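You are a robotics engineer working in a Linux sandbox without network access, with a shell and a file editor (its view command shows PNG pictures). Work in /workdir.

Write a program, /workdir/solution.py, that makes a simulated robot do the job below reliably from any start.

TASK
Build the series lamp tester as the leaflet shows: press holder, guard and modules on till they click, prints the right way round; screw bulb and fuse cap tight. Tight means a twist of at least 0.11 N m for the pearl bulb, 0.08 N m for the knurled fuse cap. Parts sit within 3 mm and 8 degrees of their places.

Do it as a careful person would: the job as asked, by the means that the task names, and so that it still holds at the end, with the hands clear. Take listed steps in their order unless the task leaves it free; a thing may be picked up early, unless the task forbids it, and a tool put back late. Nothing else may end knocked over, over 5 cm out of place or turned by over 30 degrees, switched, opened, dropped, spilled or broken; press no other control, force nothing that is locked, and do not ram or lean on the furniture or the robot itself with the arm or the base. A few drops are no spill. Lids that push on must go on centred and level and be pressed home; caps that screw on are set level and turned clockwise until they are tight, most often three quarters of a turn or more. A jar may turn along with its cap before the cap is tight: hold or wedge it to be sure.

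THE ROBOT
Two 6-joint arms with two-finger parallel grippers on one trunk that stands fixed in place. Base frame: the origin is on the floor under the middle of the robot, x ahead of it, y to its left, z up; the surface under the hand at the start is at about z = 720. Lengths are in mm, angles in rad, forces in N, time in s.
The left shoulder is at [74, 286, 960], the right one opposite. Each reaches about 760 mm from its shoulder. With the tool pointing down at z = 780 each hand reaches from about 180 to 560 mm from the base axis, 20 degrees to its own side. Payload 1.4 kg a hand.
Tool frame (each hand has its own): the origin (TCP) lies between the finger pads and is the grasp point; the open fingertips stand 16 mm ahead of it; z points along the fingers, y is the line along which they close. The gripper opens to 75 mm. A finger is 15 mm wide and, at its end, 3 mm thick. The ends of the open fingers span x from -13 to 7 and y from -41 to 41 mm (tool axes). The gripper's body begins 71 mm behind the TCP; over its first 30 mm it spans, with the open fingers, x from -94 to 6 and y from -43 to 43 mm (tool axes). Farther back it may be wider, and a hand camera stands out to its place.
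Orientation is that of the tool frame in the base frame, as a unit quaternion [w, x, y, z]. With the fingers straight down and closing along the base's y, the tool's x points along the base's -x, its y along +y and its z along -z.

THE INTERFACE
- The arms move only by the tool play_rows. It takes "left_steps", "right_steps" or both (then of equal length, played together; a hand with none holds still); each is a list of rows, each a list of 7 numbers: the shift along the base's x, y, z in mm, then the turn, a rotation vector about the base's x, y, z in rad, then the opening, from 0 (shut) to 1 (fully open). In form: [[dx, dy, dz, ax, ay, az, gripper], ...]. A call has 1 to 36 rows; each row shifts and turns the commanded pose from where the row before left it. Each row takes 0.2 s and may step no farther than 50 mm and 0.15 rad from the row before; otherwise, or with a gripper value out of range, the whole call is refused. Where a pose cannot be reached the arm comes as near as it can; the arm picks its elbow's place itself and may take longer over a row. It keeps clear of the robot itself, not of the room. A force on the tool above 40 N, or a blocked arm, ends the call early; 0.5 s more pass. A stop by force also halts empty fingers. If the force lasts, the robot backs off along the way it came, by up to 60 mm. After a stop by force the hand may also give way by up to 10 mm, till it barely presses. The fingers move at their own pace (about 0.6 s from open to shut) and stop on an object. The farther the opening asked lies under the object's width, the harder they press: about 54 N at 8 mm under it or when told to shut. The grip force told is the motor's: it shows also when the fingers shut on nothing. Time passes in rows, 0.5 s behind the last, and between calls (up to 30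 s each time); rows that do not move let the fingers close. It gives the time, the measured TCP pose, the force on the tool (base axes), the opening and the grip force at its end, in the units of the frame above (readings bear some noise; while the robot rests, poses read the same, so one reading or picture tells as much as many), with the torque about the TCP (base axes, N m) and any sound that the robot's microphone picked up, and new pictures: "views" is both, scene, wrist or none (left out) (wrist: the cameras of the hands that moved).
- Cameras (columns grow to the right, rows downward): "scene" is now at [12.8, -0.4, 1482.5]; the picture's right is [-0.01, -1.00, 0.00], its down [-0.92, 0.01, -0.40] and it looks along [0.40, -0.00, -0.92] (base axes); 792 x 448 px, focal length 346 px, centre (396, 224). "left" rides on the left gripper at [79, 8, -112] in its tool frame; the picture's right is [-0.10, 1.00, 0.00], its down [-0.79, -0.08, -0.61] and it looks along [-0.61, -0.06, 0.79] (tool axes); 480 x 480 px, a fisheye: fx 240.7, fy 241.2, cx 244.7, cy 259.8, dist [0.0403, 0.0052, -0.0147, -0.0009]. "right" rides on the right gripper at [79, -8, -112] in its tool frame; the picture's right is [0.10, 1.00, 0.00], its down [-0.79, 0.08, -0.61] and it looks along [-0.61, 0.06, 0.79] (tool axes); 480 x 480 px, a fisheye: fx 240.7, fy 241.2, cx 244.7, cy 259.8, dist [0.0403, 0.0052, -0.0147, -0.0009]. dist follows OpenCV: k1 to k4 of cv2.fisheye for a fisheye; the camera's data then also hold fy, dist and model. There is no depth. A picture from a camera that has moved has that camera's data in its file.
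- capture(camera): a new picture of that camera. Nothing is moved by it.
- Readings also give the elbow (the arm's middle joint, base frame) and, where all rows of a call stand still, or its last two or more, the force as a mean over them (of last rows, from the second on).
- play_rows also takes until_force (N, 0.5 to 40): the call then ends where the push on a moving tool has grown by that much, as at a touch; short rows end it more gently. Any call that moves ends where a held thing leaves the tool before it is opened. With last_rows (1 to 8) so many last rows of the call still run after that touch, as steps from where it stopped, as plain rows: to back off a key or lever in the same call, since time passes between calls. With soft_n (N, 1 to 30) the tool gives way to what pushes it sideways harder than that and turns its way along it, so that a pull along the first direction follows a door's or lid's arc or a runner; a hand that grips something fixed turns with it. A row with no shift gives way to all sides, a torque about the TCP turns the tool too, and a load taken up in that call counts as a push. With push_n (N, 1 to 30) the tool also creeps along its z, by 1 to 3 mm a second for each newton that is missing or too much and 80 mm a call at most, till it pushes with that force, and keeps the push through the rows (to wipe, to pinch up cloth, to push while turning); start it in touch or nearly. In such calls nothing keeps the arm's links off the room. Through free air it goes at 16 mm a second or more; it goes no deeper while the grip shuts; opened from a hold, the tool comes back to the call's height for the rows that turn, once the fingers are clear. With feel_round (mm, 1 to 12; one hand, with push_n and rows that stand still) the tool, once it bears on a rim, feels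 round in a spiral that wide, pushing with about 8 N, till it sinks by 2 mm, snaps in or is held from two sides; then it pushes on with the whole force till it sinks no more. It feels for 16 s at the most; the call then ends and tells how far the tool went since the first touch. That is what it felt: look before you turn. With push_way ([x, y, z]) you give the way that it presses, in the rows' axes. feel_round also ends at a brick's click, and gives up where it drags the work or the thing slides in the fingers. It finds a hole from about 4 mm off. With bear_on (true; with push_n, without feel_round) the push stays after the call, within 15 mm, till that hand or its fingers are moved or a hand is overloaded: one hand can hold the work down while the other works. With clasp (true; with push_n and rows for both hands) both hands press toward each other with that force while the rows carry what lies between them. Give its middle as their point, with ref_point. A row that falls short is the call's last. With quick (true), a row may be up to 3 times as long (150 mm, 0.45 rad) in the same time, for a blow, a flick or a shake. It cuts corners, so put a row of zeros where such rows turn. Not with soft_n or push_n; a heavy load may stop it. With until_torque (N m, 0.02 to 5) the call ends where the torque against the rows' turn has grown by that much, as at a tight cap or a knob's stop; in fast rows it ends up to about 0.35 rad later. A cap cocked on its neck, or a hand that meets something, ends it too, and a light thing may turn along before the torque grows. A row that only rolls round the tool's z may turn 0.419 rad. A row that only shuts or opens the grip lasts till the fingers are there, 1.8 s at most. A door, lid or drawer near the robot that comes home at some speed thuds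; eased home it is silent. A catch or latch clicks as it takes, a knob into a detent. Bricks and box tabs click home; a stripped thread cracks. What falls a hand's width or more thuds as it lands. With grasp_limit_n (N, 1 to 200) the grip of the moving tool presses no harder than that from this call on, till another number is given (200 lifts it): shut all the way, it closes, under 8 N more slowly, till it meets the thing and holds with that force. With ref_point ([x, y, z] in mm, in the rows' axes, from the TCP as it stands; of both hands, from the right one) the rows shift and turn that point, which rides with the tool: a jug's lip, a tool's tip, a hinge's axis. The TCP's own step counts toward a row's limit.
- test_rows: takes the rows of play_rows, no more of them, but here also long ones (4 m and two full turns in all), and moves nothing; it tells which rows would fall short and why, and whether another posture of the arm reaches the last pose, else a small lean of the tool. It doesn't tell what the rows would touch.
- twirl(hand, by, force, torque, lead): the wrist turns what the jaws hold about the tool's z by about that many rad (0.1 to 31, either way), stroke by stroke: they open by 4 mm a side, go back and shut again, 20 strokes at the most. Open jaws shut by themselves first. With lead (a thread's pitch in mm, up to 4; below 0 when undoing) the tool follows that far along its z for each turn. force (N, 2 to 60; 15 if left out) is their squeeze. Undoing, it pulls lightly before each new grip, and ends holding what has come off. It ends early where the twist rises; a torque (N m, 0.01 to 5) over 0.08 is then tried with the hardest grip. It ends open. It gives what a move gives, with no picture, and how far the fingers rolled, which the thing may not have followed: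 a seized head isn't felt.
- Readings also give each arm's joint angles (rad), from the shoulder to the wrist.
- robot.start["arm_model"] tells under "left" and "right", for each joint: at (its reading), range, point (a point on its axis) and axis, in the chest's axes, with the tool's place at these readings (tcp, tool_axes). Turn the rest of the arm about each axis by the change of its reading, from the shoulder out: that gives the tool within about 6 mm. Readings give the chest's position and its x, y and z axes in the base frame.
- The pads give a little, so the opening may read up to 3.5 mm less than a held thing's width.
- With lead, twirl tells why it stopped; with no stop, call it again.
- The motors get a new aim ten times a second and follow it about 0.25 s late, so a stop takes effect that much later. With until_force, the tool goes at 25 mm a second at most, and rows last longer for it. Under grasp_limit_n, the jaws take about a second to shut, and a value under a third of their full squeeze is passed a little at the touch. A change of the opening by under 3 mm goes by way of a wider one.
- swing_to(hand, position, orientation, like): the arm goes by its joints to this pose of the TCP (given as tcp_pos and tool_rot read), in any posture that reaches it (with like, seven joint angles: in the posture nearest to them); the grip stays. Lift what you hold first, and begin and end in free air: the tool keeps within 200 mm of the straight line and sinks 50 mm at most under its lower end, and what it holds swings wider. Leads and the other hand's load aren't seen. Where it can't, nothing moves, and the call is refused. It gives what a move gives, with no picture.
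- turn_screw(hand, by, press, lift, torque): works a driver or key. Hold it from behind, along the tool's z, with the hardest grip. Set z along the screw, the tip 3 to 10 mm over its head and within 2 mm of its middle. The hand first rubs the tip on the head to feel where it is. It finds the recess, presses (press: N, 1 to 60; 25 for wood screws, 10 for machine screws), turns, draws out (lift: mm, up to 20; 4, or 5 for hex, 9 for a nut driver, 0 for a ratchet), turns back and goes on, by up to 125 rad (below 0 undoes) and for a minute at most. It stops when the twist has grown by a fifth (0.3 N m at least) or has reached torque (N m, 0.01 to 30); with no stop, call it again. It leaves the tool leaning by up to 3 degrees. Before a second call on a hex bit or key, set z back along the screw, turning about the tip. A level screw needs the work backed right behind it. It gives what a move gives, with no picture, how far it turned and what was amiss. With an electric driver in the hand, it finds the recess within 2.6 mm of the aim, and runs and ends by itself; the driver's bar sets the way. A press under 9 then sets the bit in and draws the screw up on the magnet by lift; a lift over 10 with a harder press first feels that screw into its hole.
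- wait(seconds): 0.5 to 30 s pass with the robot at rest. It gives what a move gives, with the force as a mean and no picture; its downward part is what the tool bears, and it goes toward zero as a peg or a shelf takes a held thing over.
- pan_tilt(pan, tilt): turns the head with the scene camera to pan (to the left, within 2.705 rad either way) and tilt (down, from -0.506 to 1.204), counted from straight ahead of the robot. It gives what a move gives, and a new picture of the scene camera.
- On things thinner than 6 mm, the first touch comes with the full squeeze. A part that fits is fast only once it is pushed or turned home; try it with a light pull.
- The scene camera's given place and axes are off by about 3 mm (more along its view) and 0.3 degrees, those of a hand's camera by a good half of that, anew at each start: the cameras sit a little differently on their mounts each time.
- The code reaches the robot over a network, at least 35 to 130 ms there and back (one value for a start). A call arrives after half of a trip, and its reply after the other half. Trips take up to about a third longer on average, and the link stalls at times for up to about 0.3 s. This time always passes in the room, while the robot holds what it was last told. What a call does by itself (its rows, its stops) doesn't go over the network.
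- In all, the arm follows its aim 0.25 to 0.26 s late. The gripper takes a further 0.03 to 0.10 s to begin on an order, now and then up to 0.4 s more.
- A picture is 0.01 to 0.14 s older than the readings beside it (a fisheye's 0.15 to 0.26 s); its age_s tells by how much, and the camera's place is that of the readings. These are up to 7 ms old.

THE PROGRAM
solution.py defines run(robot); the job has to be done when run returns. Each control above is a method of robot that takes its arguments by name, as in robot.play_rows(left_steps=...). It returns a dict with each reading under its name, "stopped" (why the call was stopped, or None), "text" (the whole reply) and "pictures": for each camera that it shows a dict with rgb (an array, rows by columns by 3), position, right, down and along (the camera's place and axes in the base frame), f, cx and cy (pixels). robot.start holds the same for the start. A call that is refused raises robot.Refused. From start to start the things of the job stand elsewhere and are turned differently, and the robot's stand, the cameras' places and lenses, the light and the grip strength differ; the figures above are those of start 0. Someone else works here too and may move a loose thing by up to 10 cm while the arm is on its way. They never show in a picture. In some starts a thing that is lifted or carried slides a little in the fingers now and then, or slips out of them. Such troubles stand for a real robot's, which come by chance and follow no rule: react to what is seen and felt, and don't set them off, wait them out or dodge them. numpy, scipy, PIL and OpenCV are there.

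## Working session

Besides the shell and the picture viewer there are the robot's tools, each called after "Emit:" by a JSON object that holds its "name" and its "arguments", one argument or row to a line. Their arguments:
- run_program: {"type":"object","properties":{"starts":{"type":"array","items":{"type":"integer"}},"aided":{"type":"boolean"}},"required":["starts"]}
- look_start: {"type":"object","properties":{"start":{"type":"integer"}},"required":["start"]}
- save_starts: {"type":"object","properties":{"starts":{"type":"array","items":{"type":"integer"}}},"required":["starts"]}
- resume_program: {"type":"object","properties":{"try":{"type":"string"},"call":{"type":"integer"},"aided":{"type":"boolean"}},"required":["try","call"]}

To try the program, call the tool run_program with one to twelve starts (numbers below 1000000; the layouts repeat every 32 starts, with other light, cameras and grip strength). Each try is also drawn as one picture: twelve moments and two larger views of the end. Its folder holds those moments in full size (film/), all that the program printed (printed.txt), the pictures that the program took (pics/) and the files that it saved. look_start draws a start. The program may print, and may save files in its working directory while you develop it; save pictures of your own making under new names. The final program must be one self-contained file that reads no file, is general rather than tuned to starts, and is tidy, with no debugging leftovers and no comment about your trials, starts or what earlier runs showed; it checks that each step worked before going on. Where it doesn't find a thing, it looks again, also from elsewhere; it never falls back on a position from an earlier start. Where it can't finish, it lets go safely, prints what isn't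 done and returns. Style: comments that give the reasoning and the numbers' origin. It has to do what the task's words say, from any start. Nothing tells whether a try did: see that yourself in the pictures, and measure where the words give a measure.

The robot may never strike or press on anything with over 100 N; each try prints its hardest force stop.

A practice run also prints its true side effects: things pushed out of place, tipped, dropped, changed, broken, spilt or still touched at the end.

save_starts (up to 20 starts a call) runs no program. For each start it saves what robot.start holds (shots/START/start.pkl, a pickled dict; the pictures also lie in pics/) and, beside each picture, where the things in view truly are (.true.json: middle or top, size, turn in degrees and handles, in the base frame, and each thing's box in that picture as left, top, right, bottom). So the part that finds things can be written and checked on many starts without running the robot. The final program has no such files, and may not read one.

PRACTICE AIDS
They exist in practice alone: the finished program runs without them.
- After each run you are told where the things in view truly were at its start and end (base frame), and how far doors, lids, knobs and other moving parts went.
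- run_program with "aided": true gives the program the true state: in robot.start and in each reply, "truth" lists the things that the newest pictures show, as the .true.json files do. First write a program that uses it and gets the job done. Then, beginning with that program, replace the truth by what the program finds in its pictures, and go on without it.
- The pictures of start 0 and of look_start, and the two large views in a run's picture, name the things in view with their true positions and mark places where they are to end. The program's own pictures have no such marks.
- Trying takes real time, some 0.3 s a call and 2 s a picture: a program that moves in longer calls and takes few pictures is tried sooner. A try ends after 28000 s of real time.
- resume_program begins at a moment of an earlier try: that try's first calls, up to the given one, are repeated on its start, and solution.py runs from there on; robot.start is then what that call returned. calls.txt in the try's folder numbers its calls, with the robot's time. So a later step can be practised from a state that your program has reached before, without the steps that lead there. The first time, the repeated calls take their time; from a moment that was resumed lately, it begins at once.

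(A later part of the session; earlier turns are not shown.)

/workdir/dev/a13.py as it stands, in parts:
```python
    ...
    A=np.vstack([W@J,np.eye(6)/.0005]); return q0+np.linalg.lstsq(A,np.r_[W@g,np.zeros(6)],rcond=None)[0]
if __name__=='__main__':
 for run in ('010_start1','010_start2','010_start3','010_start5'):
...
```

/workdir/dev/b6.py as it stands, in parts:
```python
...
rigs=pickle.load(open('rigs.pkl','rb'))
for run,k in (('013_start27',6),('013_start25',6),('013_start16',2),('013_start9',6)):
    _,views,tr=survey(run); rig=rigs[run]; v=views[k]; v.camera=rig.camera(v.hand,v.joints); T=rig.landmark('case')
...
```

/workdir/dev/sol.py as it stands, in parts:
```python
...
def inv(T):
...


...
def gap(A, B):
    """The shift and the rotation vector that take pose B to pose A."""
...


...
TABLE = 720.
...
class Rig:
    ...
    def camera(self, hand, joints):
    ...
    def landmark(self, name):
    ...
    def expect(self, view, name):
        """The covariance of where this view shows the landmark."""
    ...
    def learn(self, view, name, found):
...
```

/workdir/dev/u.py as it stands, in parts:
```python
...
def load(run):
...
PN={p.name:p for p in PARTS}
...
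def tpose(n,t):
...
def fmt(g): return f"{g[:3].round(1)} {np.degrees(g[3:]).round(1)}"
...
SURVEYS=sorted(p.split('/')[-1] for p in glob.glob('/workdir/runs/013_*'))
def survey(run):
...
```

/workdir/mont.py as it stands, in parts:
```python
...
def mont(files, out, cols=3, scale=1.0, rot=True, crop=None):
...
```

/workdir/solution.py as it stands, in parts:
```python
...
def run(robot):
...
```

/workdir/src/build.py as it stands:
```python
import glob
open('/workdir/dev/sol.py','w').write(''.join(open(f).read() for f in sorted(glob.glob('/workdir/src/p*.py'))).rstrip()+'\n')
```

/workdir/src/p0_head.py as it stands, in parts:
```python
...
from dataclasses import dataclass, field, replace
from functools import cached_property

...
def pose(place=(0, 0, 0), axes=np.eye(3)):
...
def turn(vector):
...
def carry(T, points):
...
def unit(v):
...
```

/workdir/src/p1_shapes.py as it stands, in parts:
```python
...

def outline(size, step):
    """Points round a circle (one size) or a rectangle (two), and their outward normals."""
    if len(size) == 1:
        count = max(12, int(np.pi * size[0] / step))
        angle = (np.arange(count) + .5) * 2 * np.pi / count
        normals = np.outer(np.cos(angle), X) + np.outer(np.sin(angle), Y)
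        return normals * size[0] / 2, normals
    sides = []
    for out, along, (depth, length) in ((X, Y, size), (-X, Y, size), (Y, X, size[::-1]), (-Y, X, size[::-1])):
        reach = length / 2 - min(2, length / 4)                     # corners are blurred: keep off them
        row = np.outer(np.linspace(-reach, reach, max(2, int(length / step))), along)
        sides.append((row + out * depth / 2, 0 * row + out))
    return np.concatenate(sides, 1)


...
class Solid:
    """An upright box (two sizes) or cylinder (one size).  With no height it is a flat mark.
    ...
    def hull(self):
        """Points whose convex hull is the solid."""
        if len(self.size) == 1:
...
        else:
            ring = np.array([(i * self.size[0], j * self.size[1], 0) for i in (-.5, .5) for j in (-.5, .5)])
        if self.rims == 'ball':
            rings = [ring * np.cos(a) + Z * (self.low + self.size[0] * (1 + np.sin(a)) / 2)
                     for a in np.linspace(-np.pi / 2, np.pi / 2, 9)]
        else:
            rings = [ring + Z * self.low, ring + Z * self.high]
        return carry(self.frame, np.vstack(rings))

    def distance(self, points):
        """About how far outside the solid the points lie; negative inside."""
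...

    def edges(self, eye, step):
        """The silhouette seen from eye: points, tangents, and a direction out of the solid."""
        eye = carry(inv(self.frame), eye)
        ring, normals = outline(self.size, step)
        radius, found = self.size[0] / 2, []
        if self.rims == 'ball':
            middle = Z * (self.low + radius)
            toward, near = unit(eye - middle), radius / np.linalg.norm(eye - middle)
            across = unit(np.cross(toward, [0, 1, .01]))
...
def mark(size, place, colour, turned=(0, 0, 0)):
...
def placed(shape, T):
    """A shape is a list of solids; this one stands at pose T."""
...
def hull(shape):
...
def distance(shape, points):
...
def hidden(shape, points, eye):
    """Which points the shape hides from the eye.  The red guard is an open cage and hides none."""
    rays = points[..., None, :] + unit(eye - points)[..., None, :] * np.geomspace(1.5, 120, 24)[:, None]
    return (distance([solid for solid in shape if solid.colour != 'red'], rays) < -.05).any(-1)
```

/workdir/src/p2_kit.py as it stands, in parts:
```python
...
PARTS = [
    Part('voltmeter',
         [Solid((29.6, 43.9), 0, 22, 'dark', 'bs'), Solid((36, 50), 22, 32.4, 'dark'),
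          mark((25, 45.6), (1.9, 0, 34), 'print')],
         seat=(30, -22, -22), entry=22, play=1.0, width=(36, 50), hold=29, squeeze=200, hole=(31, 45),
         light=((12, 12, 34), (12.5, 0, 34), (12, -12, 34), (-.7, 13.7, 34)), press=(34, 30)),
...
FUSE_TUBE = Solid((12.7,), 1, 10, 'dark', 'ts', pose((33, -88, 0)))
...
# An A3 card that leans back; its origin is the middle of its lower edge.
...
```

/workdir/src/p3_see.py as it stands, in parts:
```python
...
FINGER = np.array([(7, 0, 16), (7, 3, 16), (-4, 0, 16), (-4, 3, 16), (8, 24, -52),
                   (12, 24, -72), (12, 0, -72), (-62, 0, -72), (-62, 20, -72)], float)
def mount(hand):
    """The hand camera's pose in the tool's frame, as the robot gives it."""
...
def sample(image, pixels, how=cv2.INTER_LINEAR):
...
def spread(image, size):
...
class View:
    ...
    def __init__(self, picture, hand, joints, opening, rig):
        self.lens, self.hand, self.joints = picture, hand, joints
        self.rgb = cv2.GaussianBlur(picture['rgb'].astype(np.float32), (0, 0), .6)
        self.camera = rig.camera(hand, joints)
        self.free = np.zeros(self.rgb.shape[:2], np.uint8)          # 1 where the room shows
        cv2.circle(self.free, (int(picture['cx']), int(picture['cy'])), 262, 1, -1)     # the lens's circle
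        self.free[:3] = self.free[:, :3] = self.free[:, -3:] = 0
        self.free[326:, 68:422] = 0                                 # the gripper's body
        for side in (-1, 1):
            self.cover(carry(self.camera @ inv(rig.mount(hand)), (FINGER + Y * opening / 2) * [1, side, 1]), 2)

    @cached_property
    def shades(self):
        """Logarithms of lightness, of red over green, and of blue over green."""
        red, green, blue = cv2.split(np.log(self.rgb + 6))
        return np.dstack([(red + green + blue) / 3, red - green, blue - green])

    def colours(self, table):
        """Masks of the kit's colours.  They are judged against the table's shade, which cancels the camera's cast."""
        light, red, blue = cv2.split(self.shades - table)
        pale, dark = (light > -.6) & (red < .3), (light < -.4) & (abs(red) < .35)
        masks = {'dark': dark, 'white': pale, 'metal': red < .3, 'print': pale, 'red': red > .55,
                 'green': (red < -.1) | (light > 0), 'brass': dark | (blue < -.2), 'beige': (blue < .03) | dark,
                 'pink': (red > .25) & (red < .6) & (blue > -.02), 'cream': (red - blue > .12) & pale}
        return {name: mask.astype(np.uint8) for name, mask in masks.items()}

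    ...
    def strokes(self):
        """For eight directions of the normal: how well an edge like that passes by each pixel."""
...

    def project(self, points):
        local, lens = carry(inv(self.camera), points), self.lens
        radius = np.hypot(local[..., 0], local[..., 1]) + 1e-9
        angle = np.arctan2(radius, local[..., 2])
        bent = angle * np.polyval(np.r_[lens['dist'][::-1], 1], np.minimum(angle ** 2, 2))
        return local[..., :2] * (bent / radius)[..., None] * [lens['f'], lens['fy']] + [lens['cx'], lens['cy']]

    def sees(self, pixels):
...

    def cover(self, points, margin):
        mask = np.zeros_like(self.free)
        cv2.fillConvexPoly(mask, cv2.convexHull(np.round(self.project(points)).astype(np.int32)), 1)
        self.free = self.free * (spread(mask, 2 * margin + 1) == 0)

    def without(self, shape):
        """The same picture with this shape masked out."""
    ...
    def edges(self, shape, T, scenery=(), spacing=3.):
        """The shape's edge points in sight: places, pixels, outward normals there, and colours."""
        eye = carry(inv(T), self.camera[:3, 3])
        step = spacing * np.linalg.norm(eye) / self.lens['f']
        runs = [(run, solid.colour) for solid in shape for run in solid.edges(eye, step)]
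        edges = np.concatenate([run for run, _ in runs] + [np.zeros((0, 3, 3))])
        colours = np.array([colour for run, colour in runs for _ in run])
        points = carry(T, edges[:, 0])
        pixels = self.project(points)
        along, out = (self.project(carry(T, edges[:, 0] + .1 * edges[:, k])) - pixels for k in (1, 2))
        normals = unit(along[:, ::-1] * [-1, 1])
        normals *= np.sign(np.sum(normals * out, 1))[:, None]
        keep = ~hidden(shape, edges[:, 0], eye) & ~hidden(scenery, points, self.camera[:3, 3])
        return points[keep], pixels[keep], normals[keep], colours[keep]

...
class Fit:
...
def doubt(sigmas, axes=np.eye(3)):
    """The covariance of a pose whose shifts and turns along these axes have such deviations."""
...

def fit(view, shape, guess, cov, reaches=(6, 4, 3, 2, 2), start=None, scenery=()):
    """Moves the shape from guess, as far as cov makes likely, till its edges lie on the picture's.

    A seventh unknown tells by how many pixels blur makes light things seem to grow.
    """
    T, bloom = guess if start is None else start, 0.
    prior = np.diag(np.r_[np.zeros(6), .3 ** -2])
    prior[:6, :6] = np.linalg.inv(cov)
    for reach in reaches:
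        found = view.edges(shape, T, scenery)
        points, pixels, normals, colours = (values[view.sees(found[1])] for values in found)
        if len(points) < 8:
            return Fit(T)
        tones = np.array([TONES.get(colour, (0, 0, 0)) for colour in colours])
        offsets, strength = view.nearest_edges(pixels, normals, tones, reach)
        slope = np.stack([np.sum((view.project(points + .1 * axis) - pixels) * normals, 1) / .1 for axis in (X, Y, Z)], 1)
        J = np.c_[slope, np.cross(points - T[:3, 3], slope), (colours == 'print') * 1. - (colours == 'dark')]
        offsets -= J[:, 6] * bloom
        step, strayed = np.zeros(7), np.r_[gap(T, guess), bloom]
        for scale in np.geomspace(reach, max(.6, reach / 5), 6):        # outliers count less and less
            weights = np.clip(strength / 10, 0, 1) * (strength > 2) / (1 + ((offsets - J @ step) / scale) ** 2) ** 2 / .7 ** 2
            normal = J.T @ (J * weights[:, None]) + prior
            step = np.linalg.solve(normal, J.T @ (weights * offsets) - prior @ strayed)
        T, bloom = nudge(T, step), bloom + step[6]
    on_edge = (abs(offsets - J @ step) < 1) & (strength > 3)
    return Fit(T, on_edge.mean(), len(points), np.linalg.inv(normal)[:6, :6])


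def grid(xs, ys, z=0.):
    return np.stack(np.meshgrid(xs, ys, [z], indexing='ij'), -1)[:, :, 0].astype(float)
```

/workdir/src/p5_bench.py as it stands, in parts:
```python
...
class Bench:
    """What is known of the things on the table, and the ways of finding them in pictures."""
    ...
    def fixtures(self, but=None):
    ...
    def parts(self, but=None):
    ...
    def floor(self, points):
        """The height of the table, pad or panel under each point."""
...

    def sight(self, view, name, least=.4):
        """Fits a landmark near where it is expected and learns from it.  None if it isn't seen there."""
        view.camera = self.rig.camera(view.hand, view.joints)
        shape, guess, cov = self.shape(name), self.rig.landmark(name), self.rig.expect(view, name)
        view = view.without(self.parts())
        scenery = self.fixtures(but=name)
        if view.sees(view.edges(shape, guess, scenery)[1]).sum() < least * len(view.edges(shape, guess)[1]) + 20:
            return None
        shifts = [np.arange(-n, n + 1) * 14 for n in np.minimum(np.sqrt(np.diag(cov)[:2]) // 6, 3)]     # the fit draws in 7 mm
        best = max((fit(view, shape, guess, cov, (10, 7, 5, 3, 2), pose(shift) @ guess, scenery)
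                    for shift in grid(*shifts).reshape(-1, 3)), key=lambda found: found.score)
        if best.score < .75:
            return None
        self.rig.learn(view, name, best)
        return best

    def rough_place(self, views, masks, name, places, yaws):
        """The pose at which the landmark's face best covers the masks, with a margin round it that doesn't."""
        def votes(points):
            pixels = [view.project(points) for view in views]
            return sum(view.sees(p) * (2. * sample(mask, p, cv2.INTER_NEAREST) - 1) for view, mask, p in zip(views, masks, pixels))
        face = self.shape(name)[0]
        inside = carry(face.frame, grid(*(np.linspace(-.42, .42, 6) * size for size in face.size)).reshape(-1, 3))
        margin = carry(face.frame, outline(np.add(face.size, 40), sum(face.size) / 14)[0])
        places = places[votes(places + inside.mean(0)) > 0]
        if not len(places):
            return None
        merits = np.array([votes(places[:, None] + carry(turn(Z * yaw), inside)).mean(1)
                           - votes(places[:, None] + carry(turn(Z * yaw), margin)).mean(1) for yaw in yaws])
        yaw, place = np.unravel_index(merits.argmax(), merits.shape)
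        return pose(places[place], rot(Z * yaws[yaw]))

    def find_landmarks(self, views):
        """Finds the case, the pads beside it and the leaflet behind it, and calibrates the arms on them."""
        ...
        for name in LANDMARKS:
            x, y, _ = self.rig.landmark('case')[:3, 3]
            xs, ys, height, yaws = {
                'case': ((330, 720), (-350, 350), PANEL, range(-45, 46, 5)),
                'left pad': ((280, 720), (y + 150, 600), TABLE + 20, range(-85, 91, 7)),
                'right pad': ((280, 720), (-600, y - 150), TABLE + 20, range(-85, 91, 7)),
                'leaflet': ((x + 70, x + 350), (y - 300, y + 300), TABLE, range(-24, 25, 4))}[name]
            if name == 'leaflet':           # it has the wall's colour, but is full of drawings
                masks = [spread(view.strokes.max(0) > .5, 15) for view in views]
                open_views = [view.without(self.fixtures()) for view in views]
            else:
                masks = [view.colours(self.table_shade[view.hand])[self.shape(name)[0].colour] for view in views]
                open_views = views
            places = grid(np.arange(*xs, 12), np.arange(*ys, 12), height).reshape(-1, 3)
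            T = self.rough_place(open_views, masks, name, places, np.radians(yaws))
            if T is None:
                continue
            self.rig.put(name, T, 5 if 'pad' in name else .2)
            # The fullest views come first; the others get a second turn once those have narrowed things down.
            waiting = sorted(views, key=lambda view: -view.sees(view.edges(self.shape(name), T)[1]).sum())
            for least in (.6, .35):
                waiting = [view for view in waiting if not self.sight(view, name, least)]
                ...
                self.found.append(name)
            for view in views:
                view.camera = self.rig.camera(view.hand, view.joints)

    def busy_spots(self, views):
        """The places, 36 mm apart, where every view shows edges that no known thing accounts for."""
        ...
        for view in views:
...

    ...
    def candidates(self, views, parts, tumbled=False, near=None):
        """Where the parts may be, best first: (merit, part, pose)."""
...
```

```bash
cd /workdir/src; python3 - <<'E'
s=open('p2_kit.py').read()
s=s.replace("PAD = [Solid((184, 164), -24, 0, 'pink', ''), mark((184, 164), (0, 0, 0), 'pink')]","PAD = [Solid((184, 164), -24, 0, 'pink', ''), mark((181, 161), (0, 0, 0), 'pink')]")
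open('p2_kit.py','w').write(s)
s=open('p3_see.py').read()
s=s.replace("def fit(view, shape, guess, cov, reaches=(6, 4, 3, 2, 2), start=None, scenery=()):","def fit(view, shape, guess, cov, reaches=(6, 4, 3, 2, 2), start=None, scenery=(), spacing=3):")
s=s.replace("found = view.edges(shape, T, scenery)\n","found = view.edges(shape, T, scenery, spacing)\n")
s=s.replace('''def grid(xs''','''def best_fit(view, shape, guess, cov, starts, scenery=(), spacing=3):
    """A fit from the most promising of several starting poses."""
    rough = max((fit(view, shape, guess, cov, (9, 6, 3), start, scenery, spacing) for start in starts),
                key=lambda found: found.score * min(found.count, 20))
    return fit(view, shape, guess, cov, (3, 2, 2), rough.pose, scenery)


def grid(xs''')
open('p3_see.py','w').write(s)
s=open('p1_shapes.py').read()
s=s.replace('''    rays = points[..., None, :] + unit(eye - points)[..., None, :] * np.geomspace(1.5, 120, 24)[:, None]''','''    rays = points[..., None, :] + unit(eye - points)[..., None, :] * 1.5 * 1.21 ** np.arange(24)[:, None]''')
open('p1_shapes.py','w').write(s)
s=open('p5_bench.py').read()
old=s[s.index("    def sight("):s.index("    def rough_place")]
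s=s.replace(old,'''    def sight(self, view, name, least=.4):
        """Fits a landmark near where it is expected, if at least that share of it is in sight."""
        view.camera = self.rig.camera(view.hand, view.joints)
        shape, guess, cov = self.shape(name), self.rig.landmark(name), self.rig.expect(view, name)
        view = view.without(self.parts() + self.fixtures(but=name) * (name == 'leaflet'))
        scenery = self.fixtures(but=name) if 'pad' in name else ()
        if view.sees(view.edges(shape, guess, scenery)[1]).sum() < least * len(view.edges(shape, guess)[1]) + 20:
            return Fit(guess)
        shifts = [np.arange(-n, n + 1) * 16 for n in np.minimum(np.sqrt(np.diag(cov)[:2]) // 7, 2)]
        return best_fit(view, shape, guess, cov, [pose(shift) @ guess for shift in grid(*shifts).reshape(-1, 3)], scenery, 7)

    def track(self, view, name, least=.4):
        """Learns from the landmark if the view shows it where it is expected."""
        found = self.sight(view, name, least)
        if found.score > .75:
            self.rig.learn(view, name, found)
        return found.score > .75

''')
old=s[s.index("            # The fullest views"):s.index("            for view in views:\n                view.camera")]
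s=s.replace(old,'''            if name == 'leaflet':           # it is only kept clear of, so its best picture will do
                found, view = max(((self.sight(view, name), view) for view in views), key=lambda pair: pair[0].score)
                if found.score > .6:
                    self.rig.learn(view, name, found)
                self.found.append(name)
                continue
            # The fullest views come first; the others get a second turn once those have narrowed things down.
            waiting = sorted(views, key=lambda view: -view.sees(view.edges(self.shape(name), T)[1]).sum())
            for least in (.6, .35):
                waiting = [view for view in waiting if not self.track(view, name, least)]
            if len(waiting) < len(views):
                self.found.append(name)
''')
open('p5_bench.py','w').write(s)
E
python3 build.py; cd ../dev; cat > c1.py <<'E'
from u import *
from multiprocessing import Pool
cv2.setNumThreads(1)
BAD={'013_start27':6,'013_start25':6,'013_start16':2,'013_start9':6}
def one(run):
    t0=time.time(); rig,views,tr=survey(run); b=Bench(); b.rig=rig
    if run in BAD: views.pop(BAD[run])
    old=b.sight; line=[]
    def sight(v,n,l=.4):
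        f=old(v,n,l); 
        if f.count and n=='leaflet': line.append(f'{n[:3]}{views.index(v)}:{f.score:.2f}/{f.count}')
        return f
    b.sight=sight; b.find_landmarks(views); del b.sight
    D=tpose('case',tr['case'])@inv(rig.landmark('case'))
    print(run,round(time.time()-t0,1),b.found,*line,'\n    ',fmt(gap(rig.landmark('case'),tpose('case',tr['case']))),*[n+' '+fmt(gap(D@rig.landmark(n),tpose(n,tr[n]))) for n in b.found[1:] if n in tr])
    return b
if __name__=='__main__':
    pickle.dump(dict(zip(SURVEYS,Pool(2).map(one,SURVEYS))),open('benches.pkl','wb'))
E
export OPENBLAS_NUM_THREADS=1; python3 c1.py
cat > c4.py <<'E'
from c1 import *
B=pickle.load(open('benches.pkl','rb'))
def one(run):
    t0=time.time(); _,views,tr=survey(run); b=B[run]
    if run in BAD: views.pop(BAD[run])
    for v in views: v.camera=b.rig.camera(v.hand,v.joints)
    n=len(b.busy_spots(views)); C=b.candidates(views,PARTS); D=tpose('case',tr['case'])@inv(b.rig.landmark('case')); out=[]
    for p in PARTS:
        good=0;bad=(0,'');e=None
        for m,q,T in C:
            if q is not p: continue
            T=D@T; d={k:np.linalg.norm(T[:2,3]-t['centre'][:2]) for k,t in tr.items() if k in PN}
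            if d[p.name]<15:
                if m>good: good=m
            elif m>bad[0]: k=min(d,key=d.get); bad=(m,k[:5] if d[k]<35 else str(T[:3,3].round().astype(int)))
        out.append(f'{p.name[-6:]} {good:.2f}/{bad[0]:.2f} {bad[1]};')
    print(run[4:],n,round(time.time()-t0),*out,flush=True)
if __name__=='__main__': Pool(2).map(one,SURVEYS)
E
python3 c4.py
```

```text
013_start11 14.2 ['case', 'left pad', 'right pad', 'leaflet'] lea1:0.88/125 lea5:0.79/120 
     [-3.8  7.5  0.1] [0.  0.  0.7] left pad [-0.8  1.1 -0.2] [0.  0.  0.3] right pad [-0.2 -1.1 -0.2] [0.  0.  0.3] leaflet [  5.6 -11.6  -0.1] [0.  0.  0.3]
013_start13 13.6 ['case', 'left pad', 'right pad', 'leaflet'] lea1:0.62/139 
     [-3.6 -2.   0.3] [ 0.   0.  -0.1] left pad [-1.6  1.8 -2.6] [0.  0.  0.5] right pad [-1.  -1.3 -0.6] [0.  0.  0.1] leaflet [-28.9  42.1  -0.4] [  0.    0.  -14.6]
013_start14 14.0 ['case', 'left pad', 'right pad', 'leaflet'] lea5:0.80/182 lea6:0.92/146 
     [-4.1  0.6 -0.1] [0.  0.  0.2] left pad [-3.8  4.5  0.6] [0. 0. 0.] right pad [-1.4 -0.8 -1.5] [ 0.   0.  -0.1] leaflet [4.5 1.3 0.3] [ 0.   0.  -0.2]
013_start16 13.3 ['case', 'left pad', 'right pad', 'leaflet'] lea4:0.47/118 lea5:0.39/145 
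     [-3.8 -5.1 -0. ] [ 0.   0.  -0.8] left pad [ 3.6 -1.6  2.1] [0.  0.  0.6] right pad [ 18.5 -21.  -19.8] [ 0.  0. 90.] leaflet [-36.9 176.7   0. ] [0.  0.  7.8]
013_start27 14.7 ['case', 'left pad', 'right pad', 'leaflet'] lea2:0.38/143 lea5:0.63/145 
     [-6.   2.7  0.3] [ 0.   0.  -0.1] left pad [-15.8 -15.9  -7.1] [0.  0.  0.8] right pad [-0.4 -0.5 -0.3] [ 0.  0. -0.] leaflet [-10.9 -38.9  -0.4] [0.  0.  8.8]
013_start7 14.1 ['case', 'left pad', 'right pad', 'leaflet'] lea5:0.57/174 lea6:0.35/162 
     [-0.1 -5.   0.1] [ 0.   0.  -0.1] left pad [ 2.5 -2.1 -1.1] [ 0.   0.  -0.3] right pad [-0.1 -0.6 -1.5] [ 0.   0.  -0.1] leaflet [-50.1 -75.5  -0.1] [ 0.   0.  18.1]
013_start0 14.6 ['case', 'left pad', 'right pad', 'leaflet'] lea1:0.82/124 lea5:0.83/133 
     [-4.3 -3.2  0.1] [ 0.   0.  -0.5] left pad [-2.4  0.4 -0.2] [0.  0.  0.3] right pad [-1.  -0.1 -0.6] [ 0.   0.  -0.2] leaflet [ 6.  -0.7 -0.2] [0.  0.  0.2]
013_start10 15.4 ['case', 'left pad', 'right pad', 'leaflet'] lea5:0.83/128 lea6:1.00/148 
     [-2.2  1.6 -0.1] [0.  0.  0.2] left pad [ 1.2  2.4 -4.3] [ 0.  0. -0.] right pad [-0.2 -0.2 -1.5] [ 0.   0.  -0.1] leaflet [4.9 0.6 0.4] [0.  0.  0.8]
013_start24 15.8 ['case', 'left pad', 'right pad', 'leaflet'] lea2:0.36/149 lea5:0.70/174 lea6:0.48/190 
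     [0.6 0.8 0.3] [0.  0.  0.1] left pad [-1.7  4.5 -0.3] [ 0.   0.  -0.1] right pad [-0.4 -0.8 -0. ] [ 0.   0.  -0.3] leaflet [  0.1 -72.8  -0.6] [ 0.   0.  11.9]
013_start25 11.9 ['case', 'left pad', 'right pad', 'leaflet'] lea1:0.77/171 lea2:0.99/103 lea5:0.91/91 
     [-2.9 -6.2  0.1] [ 0.   0.  -1.1] left pad [-4.3 -3.4 -4.9] [0.  0.  0.5] right pad [-1.  -1.  -0.7] [ 0.   0.  -0.6] leaflet [ 8.2 -2.9 -0.2] [ 0.   0.  -0.2]
013_start8 16.8 ['case', 'left pad', 'right pad', 'leaflet'] lea1:0.88/184 lea2:0.74/178 lea5:0.69/141 lea6:0.43/126 
     [ 6.2 10.2  0. ] [0.  0.  1.4] left pad [0.8 2.7 4.3] [ 0.   0.  -0.3] right pad [-0.1  0.7  0.2] [0.  0.  0.4] leaflet [ 9.8  2.2 -0. ] [0.  0.  0.1]
013_start9 11.5 ['case', 'left pad', 'right pad', 'leaflet'] 
     [-2.6 -7.2  0. ] [ 0.   0.  -0.3] left pad [-0.9 -2.3  4.5] [ 0.   0.  -0.2] right pad [-2.  -0.2 -0. ] [0. 0. 0.] leaflet [-61.   12.6  -0. ] [ 0.   0.  -1.7]
Still running in the background as job /tmp/bash_jobs.1000/4007b7d94849 (pid 3403).
```

```bash
cd /workdir/dev; cat > c5.py <<'E'
from c1 import *
B=pickle.load(open('benches.pkl','rb')); ims=[]
for run in ('013_start7','013_start13','013_start16','013_start24','013_start9','013_start27'):
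    _,views,tr=survey(run); b=B[run]
    for k in (1,2,5,6):
        v=views[k]; l,r,bl=cv2.split(v.shades-b.table_shade[v.hand])
        ims.append(np.dstack([(v.strokes.max(0)>.5)*255,np.clip(128+l*100,0,255)*.5,np.clip((r-bl)*1500,0,255)]).astype(np.uint8))
mont(ims,'/workdir/v/a.png',6,.66)
E
python3 c5.py; cat /tmp/bash_jobs.1000/4007b7d94849/stdout | tail -n +25
```

```text
(no output)
```

View /workdir/v/a.png

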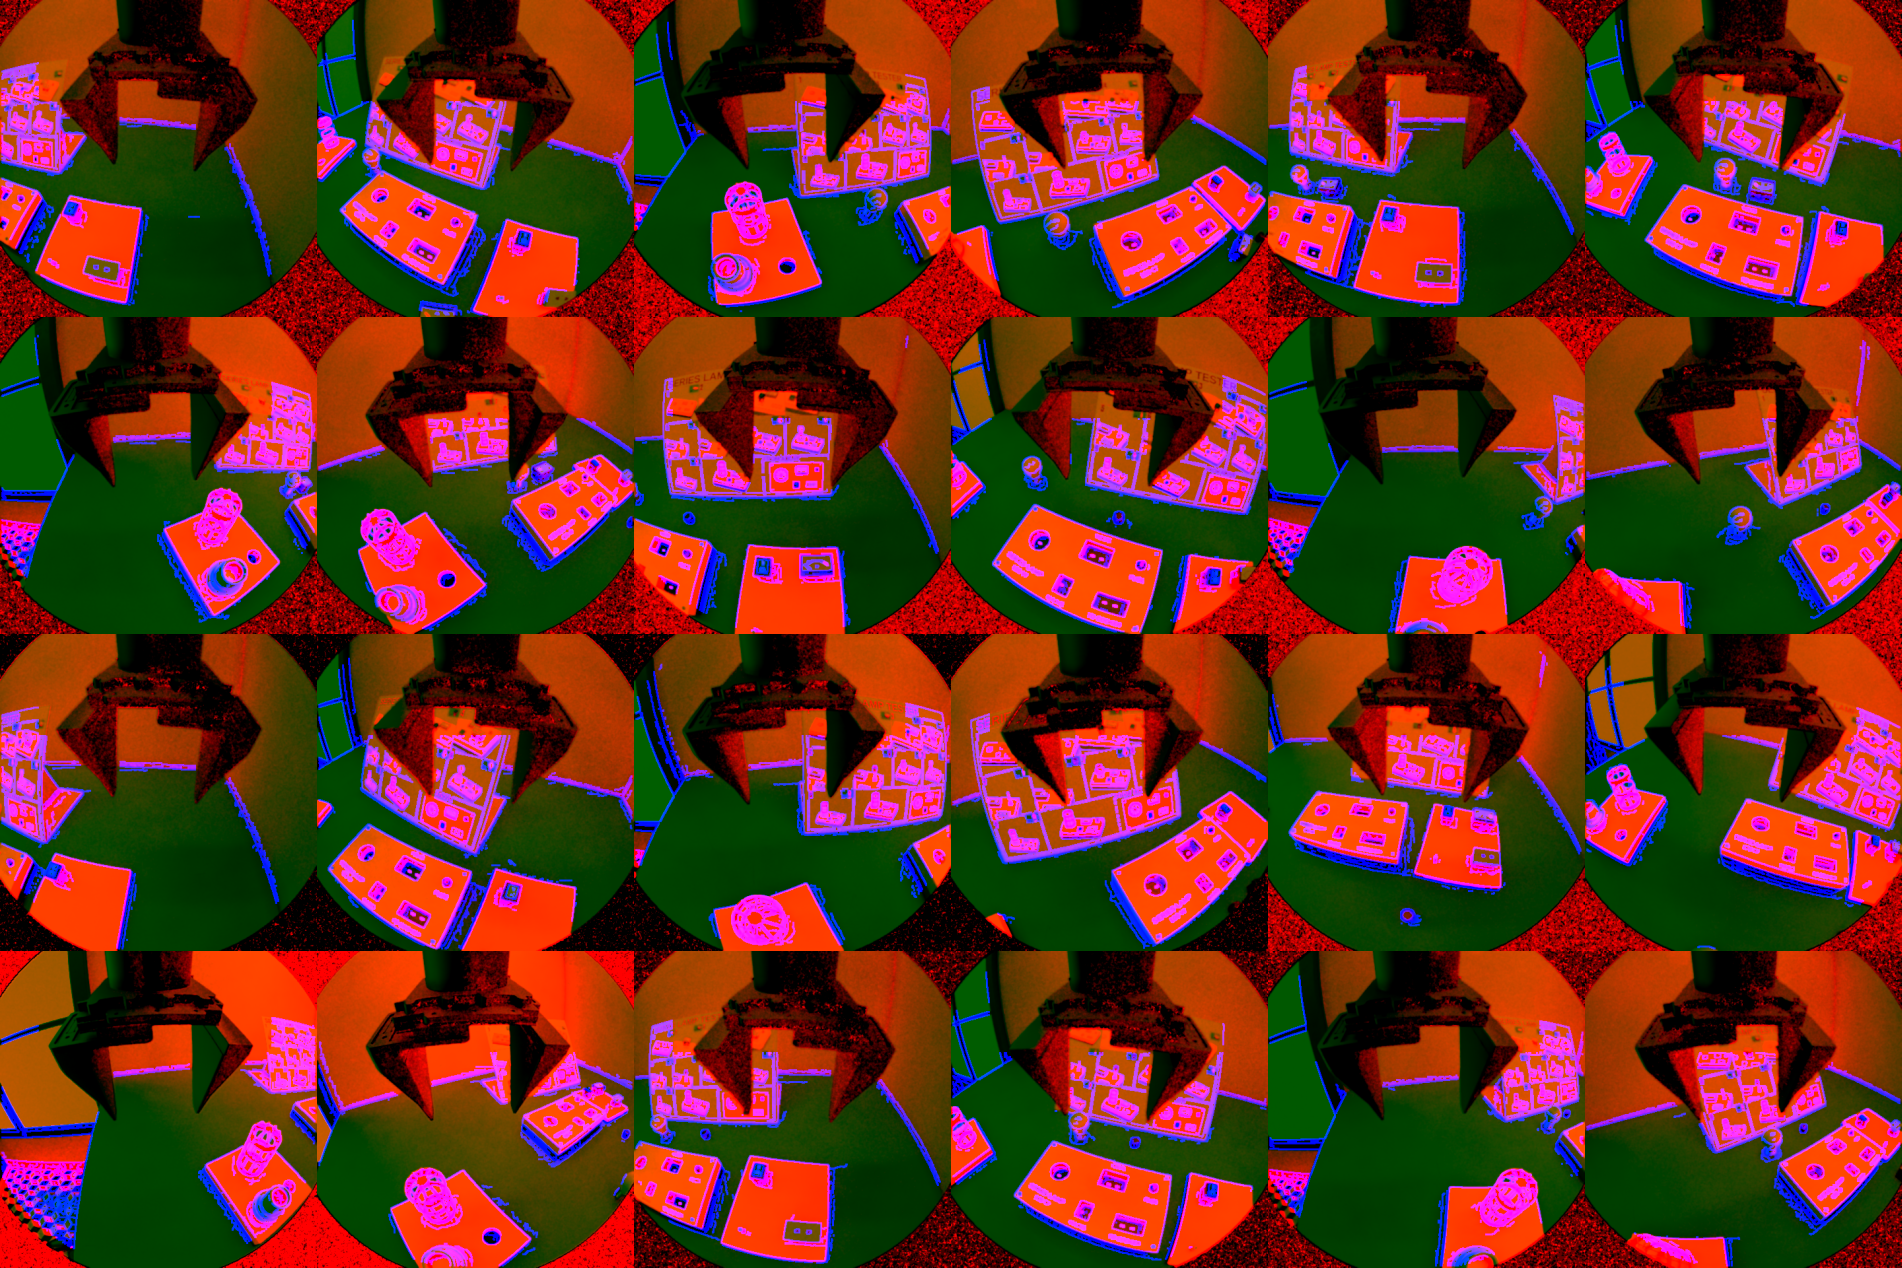

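```bash
cat /tmp/bash_jobs.1000/4007b7d94849/stdout | tail -n +25; kill -- -$(cat /tmp/bash_jobs.1000/4007b7d94849/pid); cd /workdir/dev; export OPENBLAS_NUM_THREADS=1; cat > c3.py <<'E'
from c1 import *
import cProfile,pstats
B=pickle.load(open('benches.pkl','rb')); run='013_start8'
_,views,tr=survey(run); b=B[run]
for v in views: v.camera=b.rig.camera(v.hand,v.joints)
S=b.busy_spots(views); print(len(S),np.array(S).astype(int).tolist())
b.busy_spots=lambda v:S[10:13]
cProfile.run('b.candidates(views,PARTS)','/tmp/p'); pstats.Stats('/tmp/p').sort_stats('tottime').print_stats(14)
E
python3 c3.py | cut -c1-2500
```

```text
start0 223 530 tmeter 0.56/0.40 [782  48 720]; switch 0.47/0.52 voltm; outlet 0.50/0.48 voltm; fuse 0.57/0.63 [780 152 720]; se cap 0.84/0.40 voltm; holder 0.75/0.50 [780 152 720]; bulb 0.68/0.62 lamp ; guard 0.71/0.25 guard;
239 [[216, 556, 720], [252, 196, 720], [252, 232, 720], [252, 232, 748], [252, 268, 720], [252, 556, 720], [288, -235, 720], [288, -199, 720], [288, 160, 720], [288, 196, 720], [288, 196, 748], [288, 232, 720], [288, 232, 748], [288, 268, 720], [288, 268, 748], [288, 304, 720], [288, 556, 720], [324, -271, 720], [324, -235, 720], [324, -199, 720], [324, 160, 720], [324, 160, 748], [324, 196, 720], [324, 196, 748], [324, 232, 748], [324, 268, 748], [324, 304, 720], [324, 304, 748], [324, 340, 720], [324, 340, 748], [324, 376, 720], [324, 556, 720], [360, -451, 720], [360, -451, 736], [360, -415, 720], [360, -415, 736], [360, -379, 720], [360, -379, 736], [360, -343, 720], [360, -343, 736], [360, -307, 720], [360, -307, 736], [360, -271, 720], [360, -271, 736], [360, -235, 720], [360, -199, 720], [360, 124, 720], [360, 160, 720], [360, 160, 748], [360, 196, 748], [360, 232, 748], [360, 268, 748], [360, 304, 748], [360, 340, 720], [360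, 340, 748], [360, 376, 720], [360, 556, 720], [396, -451, 720], [396, -451, 736], [396, -415, 736], [396, -379, 736], [396, -307, 736], [396, -271, 720], [396, -271, 736], [396, -235, 720], [396, -235, 770], [396, -199, 720], [396, -199, 770], [396, -163, 720], [396, -163, 770], [396, -127, 720], [396, -127, 770], [396, -91, 720], [396, -91, 770], [396, -55, 720], [396, -55, 770], [396, -19, 720], [396, -19, 770], [396, 88, 720], [396, 124, 720], [396, 124, 748], [396, 160, 748], [396, 196, 748], [396, 232, 748], [396, 268, 748], [396, 304, 720], [396, 304, 748], [396, 340, 720], [396, 340, 748], [396, 556, 720], [432, -451, 720], [432, -451, 736], [432, -415, 736], [432, -379, 736], [432, -271, 720], [432, -271, 736], [432, -271, 770], [432, -235, 770], [432, -199, 770], [432, -163, 770], [432, -127, 770], [432, -91, 770], [432, -55, 770], [432, -19, 720], [432, -19, 770], [432, 88, 720], [432, 124, 720], [432, 124, 748], [432, 160, 720], [432, 160, 748], [432, 196, 748], [432, 232, 748], [432, 268, 748], [432, 304, 720], [432, 304, 748], [432, 340, 720], [432, 556, 720], [468, -451, 720], [468, -451, 736], [468, -343, 736], [468, -307, 736], [468, -271, 720], [468, -271, 736], [468, -271, 770], [468, -235, 770], [468, -199, 770], [468, -163, 770], [468, -127, 770], [468, -91, 770], [468, -55, 770], [468, -19, 720], [468, -19, 770], [468, 160, 720], [468, 196, 720], [468, 196, 748], [468, 232, 720], [468, 232, 748], [468, 268, 720], [468, 268, 748], [468, 304, 720], [468, 556, 720], [504, -451, 720], [504, -451, 736], [504, -4
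Mon Dec 21 21:11:50 2026    /tmp/p

         935594 function calls (928004 primitive calls) in 7.880 seconds

   Ordered by: internal time
   List reduced from 192 to 14 due to restriction <14>

   ncalls  tottime  percall  cumtime  percall filename:lineno(function)
      287    2.555    0.009    6.946    0.024 /workdir/dev/sol.py:735(match)
     8932    0.428    0.000    0.428    0.000 {Rodrigues}
     1830    0.310    0.000    1.775    0.001 /workdir/dev/sol.py:189(edges)
    19173    0.287    0.000    0.299    0.000 /workdir/dev/sol.py:48(carry)
     1869    0.243    0.000    0.243    0.000 {method 'round' of 'numpy.ndarray' objects}
     1878    0.224    0.000    0.512    0.000 /workdir/dev/sol.py:136(outline)
    13938    0.187    0.000    0.187    0.000 {method 'astype' of 'numpy.ndarray' objects}
    14477    0.186    0.000    0.186    0.000 {method 'reduce' of 'numpy.ufunc' objects}
     2904    0.180    0.000    0.535    0.000 /workdir/dev/sol.py:419(project)
     2640    0.173    0.000    0.202    0.000 /workdir/dev/sol.py:177(distance)
     1161    0.147    0.000    0.405    0.000 /workdir/dev/sol.py:247(hidden)
```

```bash
cd /workdir/src; python3 - <<'E'
s=open('p0_head.py').read()
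s=s.replace("from functools import cached_property","from functools import cached_property, lru_cache")
open('p0_head.py','w').write(s)
s=open('p1_shapes.py').read()
s=s.replace("def outline(size, step):","@lru_cache(None)\ndef outline(size, step):")
s=s.replace('''        if len(self.size) == 1:
            ring = outline(self.size, self.size[0] / 6)[0]
        else:
            ring = np.array([(i * self.size[0], j * self.size[1], 0) for i in (-.5, .5) for j in (-.5, .5)])
''','''        ring = outline(self.size, self.size[0] / 6)[0]
        if len(self.size) == 2:
            ring = np.vstack([ring, [(i * self.size[0], j * self.size[1], 0) for i in (-.5, .5) for j in (-.5, .5)]])
''')
s=s.replace('"""Points whose convex hull is the solid."""','"""Points round the solid\'s top and bottom, whose convex hull it is."""')
open('p1_shapes.py','w').write(s)
s=open('p3_see.py').read()
old=s[s.index("    def cover("):s.index("    def edges(")]
s=s.replace(old,'''    def silhouette(self, points, margin=0):
        mask = np.zeros_like(self.free)
        cv2.fillConvexPoly(mask, cv2.convexHull(np.round(self.project(points)).astype(np.int32)), 1)
        return spread(mask, 2 * margin + 1) > 0

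    def without(self, shape, margin=3):
        """The same picture with this shape masked out."""
        view = copy.copy(self)
        for solid in shape:
            if solid.high > solid.low:
                view.free = view.free * ~self.silhouette(solid.hull(), margin)
        return view

''')
s=s.replace("            self.cover(carry(self.camera @ inv(rig.mount(hand)), (FINGER + Y * opening / 2) * [1, side, 1]), 2)",
"            finger = carry(self.camera @ inv(rig.mount(hand)), (FINGER + Y * opening / 2) * [1, side, 1])\n            self.free[self.silhouette(finger, 2)] = 0")
s=s.replace("step = spacing * np.linalg.norm(eye) / self.lens['f']","step = round(spacing * np.linalg.norm(eye) / self.lens['f'], 1)")
s=s.replace('''    def project(self, points):''','''    @cached_property
    def busy(self):
        """Where edges lie so close together that no bare surface shows between them."""
        return cv2.morphologyEx((self.strokes.max(0) > .5).astype(np.uint8), cv2.MORPH_CLOSE, np.ones((19, 19), np.uint8))

    def project(self, points):''')
s=s.replace("        return {name: mask.astype(np.uint8) for name, mask in masks.items()}","        return {name: spread(mask, 3).astype(np.uint8) for name, mask in masks.items()}")
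open('p3_see.py','w').write(s)

s=open('p5_bench.py').read()
s=s.replace('''            return sum(view.sees(p) * (2. * sample(mask, p, cv2.INTER_NEAREST) - 1) for view, mask, p in zip(views, masks, pixels))''',
'''            # A miss weighs three hits, or poses that put more of it in sight would win.
            return sum(view.sees(p) * (4. * sample(mask, p, cv2.INTER_NEAREST) - 3) for view, mask, p in zip(views, masks, pixels))''')
s=s.replace("np.linspace(-.42, .42, 6)","np.linspace(-.45, .45, 6)").replace("outline(np.add(face.size, 40), sum(face.size) / 14)[0]","outline(tuple(np.add(face.size, 36)), sum(face.size) / 14)[0]")
s=s.replace("masks = [spread(view.strokes.max(0) > .5, 15) for view in views]","masks = [view.busy for view in views]")
s=s[:s.index("    def busy_spots")]+'''    def bare(self, view):
        """The view with all masked out that known things account for, but for the pads' tops."""
        pads = [name for name in self.found if 'pad' in name]
        view = view.without([solid for name in set(self.found) - set(pads)
                             for solid in placed(self.shape(name)[:2], self.rig.landmark(name))], 7)
        view = view.without(self.parts(), 6)
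        for name in pads:
            points = carry(self.rig.landmark(name), PAD[0].hull())
            top = carry(self.rig.landmark(name), PAD[1].hull() * .92)
            view.free = view.free * (view.silhouette(top) | ~view.silhouette(points, 7))
        return view

    def spots(self, views, colours, colour):
        """Places 30 mm apart at which all views show something unknown of this colour."""
        points = grid(np.arange(210, 750, 3), np.arange(-540, 540, 3))
        points[..., 2] = self.floor(points)
        seen = filled = 0
        for view, masks in zip(views, colours):
            pixels = view.project(points + 6 * Z)
            clear = view.sees(pixels) & (np.linalg.norm(points - view.camera[:3, 3], axis=-1) < 480)
            seen += clear
            filled += clear * sample(spread(view.busy * masks[colour], 5), pixels, cv2.INTER_NEAREST)
        active = filled > .7 * seen
        tiles, counts = np.unique(np.c_[np.argwhere(active) // 10, points[active][:, 2]], axis=0, return_counts=True)
        return [np.array([223.5 + 30 * i, -526.5 + 30 * j, z]) for i, j, z in tiles[counts > 2]]

    def match(self, views, colours, part, T, scenery):
        """Slides the part's edges about pose T.  Returns the best share of them that finds edges and colours, and where."""
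        shifts = grid(*[np.arange(-21, 22, 3)] * 2)
        middle, total, weight = carry(T, part.middle), 0, 0
        for view, masks in zip(views, colours):
            _, pixels, normals, names = view.edges(part.shape, T, scenery)
            width = view.free.shape[1]
            slide = (view.project(middle + shifts) - view.project(middle)).round().astype(int)[..., None, :] @ [1, width]
            on, inside = (slide + p.round().astype(int) @ [1, width] for p in (pixels, pixels - 1.5 * normals))
            way = np.round(np.arctan2(normals[:, 1], normals[:, 0]) * 8 / np.pi).astype(int) % 8
            free = view.free.take(on, mode='clip')
            hits = view.strokes.take(on + way * view.free.size, mode='clip') * free
            for name in set(names):
                hits[..., names == name] *= masks[name].take(inside[..., names == name], mode='clip')
            total += hits.sum(-1) / (len(pixels) + 1)
            weight += free.sum(-1) / (len(pixels) + 1)
        merit = total / (weight + .25)
        best = np.unravel_index(merit.argmax(), merit.shape)
        return merit[best], pose(shifts[best]) @ T

    def candidates(self, views, part, tumbled=False):
        """Where the part may be, as fits, the likeliest first."""
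        colours = {view: view.colours(self.table_shade[view.hand]) for view in views}
        spots = self.spots([self.bare(view) for view in views], colours.values(), part.shape[0].colour)
        rests = part.rests() if tumbled else part.rests()[:1]
        rough = []
        for spot in spots:
            scenery = [solid for solid in self.fixtures() + self.parts() if solid.distance(spot) < 80]
            nearest = [view for view in views if view.sees(view.project(spot + 15 * Z))
                       and not hidden(scenery, spot + 15 * Z, view.camera[:3, 3])]
            nearest = sorted(nearest, key=lambda view: np.linalg.norm(view.camera[:3, 3] - spot))[:3]
            for rest in rests + [pose(-Z * part.sunk)] * (part.sunk > 0 and spot[2] > TABLE):
                yaws = np.radians(np.arange(0, 360 / (len(part.symmetry) if abs(rest[2, 2]) > .99 else 1), 15))
                rough += [self.match(nearest, [colours[view] for view in nearest], part, pose(spot) @ turn(Z * yaw) @ rest, scenery)
                          + (nearest, scenery) for yaw in yaws if nearest]
        found = []
        for merit, T, nearest, scenery in sorted(rough, key=lambda entry: -entry[0]):
            if len(found) == 8:
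                break
            if distance(scenery, carry(T, part.middle)) < -1 or any(
                    np.all(abs(gap(T, other)) < [8, 8, 8, .4, .4, .4]) for _, other in found):
                continue
            fits = [fit(view, part.shape, T, doubt([4, 4, 1.5, .02, .02, .1]), (4, 3, 2), scenery=scenery, spacing=2) for view in nearest]
            score = sum(f.score * f.count for f in fits) / (sum(f.count for f in fits) + 10)
            found.append(((merit, score), max(fits, key=lambda f: f.score * f.count).pose))
        return sorted(found, key=lambda entry: -entry[0][0] * entry[0][1])


'''
open('p5_bench.py','w').write(s)
E
python3 build.py; cd ../dev; export OPENBLAS_NUM_THREADS=1; timeout 200 python3 c1.py | sed 's/left pad.*right pad/.../; s/\[.case.*leaflet.\]//'
cat > c4.py <<'E'
from c1 import *
B=pickle.load(open('benches.pkl','rb'))
def one(run):
    t0=time.time(); _,views,tr=survey(run); b=B[run]
    if run in BAD: views.pop(BAD[run])
    for v in views: v.camera=b.rig.camera(v.hand,v.joints); v.busy
    D=tpose('case',tr['case'])@inv(b.rig.landmark('case')); out=[]
    old=b.spots; N=[]
    def spots(*a): r=old(*a); N.append(len(r)); return r
    b.spots=spots
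    for n in ('guard','lamp holder','bulb','voltmeter','outlet','switch','fuse cap','fuse'):
        p=PN[n]; C=b.candidates(views,p); good=bad=None
        for m,T in C:
            W=D@T; d={k:np.linalg.norm(W[:2,3]-t['centre'][:2]) for k,t in tr.items() if k in PN}
            if d[n]<22:
                if not good: good=f'{m[0]:.2f},{m[1]:.2f}'; b.loose[n]=T; ye=np.degrees(gap(W,tpose(n,tr[n]))[5]); good+=f' y{ye:.0f}'*(len(p.width)==2)
            elif not bad: k=min(d,key=d.get); bad=f'{m[0]:.2f},{m[1]:.2f} '+(k[:5] if d[k]<35 else str(W[:3,3].round().astype(int)))
        out.append(f'{n[-6:]} {good}/{bad};')
    print(run[4:],N,round(time.time()-t0),'\n   ',*out,flush=True)
if __name__=='__main__': Pool(2).map(one,SURVEYS,1)
E
timeout 350 python3 c4.py
```

```text
013_start0 10.8  lea1:0.85/86 lea5:0.83/133 
     [-4.2 -2.8  0.2] [ 0.   0.  -0.5] ... [-0.9 -0.1 -0.4] [ 0.   0.  -0.2] leaflet [ 2.  63.8 -0.3] [0. 0. 0.]
013_start10 9.8  lea5:0.82/128 lea6:1.00/147 
     [-2.2  1.8 -0.1] [0.  0.  0.2] ... [-0.2 -0.2 -1.5] [ 0.   0.  -0.1] leaflet [5.  0.6 0.4] [0.  0.  0.8]
013_start14 7.0  lea5:0.82/182 lea6:0.93/148 
     [ 0.6 -5.  -0.2] [ 0.   0.  -0.6] ... [-1.4 -0.8 -1.6] [ 0.   0.  -0.1] leaflet [3.7 1.5 0.4] [ 0.   0.  -0.2]
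013_start16 6.7  lea1:0.48/180 lea5:0.82/121 
     [-9.3 -9.4  0. ] [ 0.   0.  -1.7] ... [ 22.9 -15.3 -21.8] [ 0.   0.  89.9] leaflet [ 3.1  3.9 -0.1] [0.  0.  0.5]
013_start27 9.6  lea1:0.78/165 lea2:0.85/129 lea5:0.73/137 
     [-1.6 -5.6  0.1] [ 0.   0.  -1.5] ... [-0.2 -0.4 -1.2] [0. 0. 0.] leaflet [ 6.2 -1.8 -0.1] [ 0.   0.  -0.2]
013_start7 7.3  lea2:0.97/135 lea5:0.81/183 lea6:0.76/169 
     [-0.1 -4.9  0. ] [ 0.   0.  -0.1] ... [-0.1 -0.6 -1.7] [ 0.  0. -0.] leaflet [ 5.8 -1.5  0. ] [ 0.   0.  -0.1]
013_start11 16.1  lea1:0.89/126 lea5:0.79/120 
     [-3.7  7.5  0.1] [0.  0.  0.7] ... [-0.2 -1.1 -0.2] [0.  0.  0.3] leaflet [  5.6 -11.7  -0.1] [0.  0.  0.3]
013_start13 9.2  lea1:0.80/148 lea5:0.84/125 
     [-3.6 -3.3  0.3] [ 0.   0.  -0.2] ... [-1.2 -1.5  0. ] [0.  0.  0.1] leaflet [ 3.2  0.9 -0.6] [0.  0.  0.8]
013_start24 6.7  lea2:0.94/152 lea5:0.84/119 lea6:0.90/198 
     [0.7 1.4 0.1] [0.  0.  0.1] ... [-0.2 -0.7 -1.1] [ 0.   0.  -0.3] leaflet [ 5.4 -0.5 -0.1] [ 0.   0.  -0.7]
013_start25 10.9  lea1:0.87/146 
     [-2.4 -5.1  0.4] [ 0.   0.  -1.1] ... [-0.9 -1.  -0.2] [ 0.   0.  -0.6] leaflet [ 4.9  0.6 -0.6] [ 0.   0.  -0.1]
013_start8 7.3  lea1:0.91/184 lea2:0.70/178 lea5:0.77/151 lea6:0.81/127 
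     [7.  8.7 0. ] [0.  0.  1.1] ... [0.  0.5 0.4] [0.  0.  0.4] leaflet [10.2  2.3 -0. ] [0. 0. 0.]
013_start9 4.7  
     [-4.1 -8.   0. ] [ 0.   0.  -0.5] ... [-2.   0.9 -0.7] [ 0.   0.  -0.1] leaflet [-36.5  13.3  -0. ] [ 0.   0.  -9.5]multiprocessing.pool.RemoteTraceback: 
"""
Traceback (most recent call last):
  File "/workdir/dev/c4.py", line 12, in one
    p=PN[n]; C=b.candidates(views,p); good=bad=None
               ~~~~~~~~~~~~^^^^^^^^^
  File "/workdir/dev/sol.py", line 782, in candidates
    for rest in rests + [pose(-Z * part.sunk)] * (part.sunk > 0 and spot[2] > TABLE):
                        ~~~~~~~~~~~~~~~~~~~~~~~^~~~~~~~~~~~~~~~~~~~~~~~~~~~~~~~~~~~~
TypeError: can't multiply sequence by non-int of type 'numpy.bool'
"""

The above exception was the direct cause of the following exception:

Traceback (most recent call last):
  File "/workdir/dev/c4.py", line 20, in <module>
    if __name__=='__main__': Pool(2).map(one,SURVEYS,1)
                             ~~~~~~~~~~~^^^^^^^^^^^^^^^
TypeError: can't multiply sequence by non-int of type 'numpy.bool'
```

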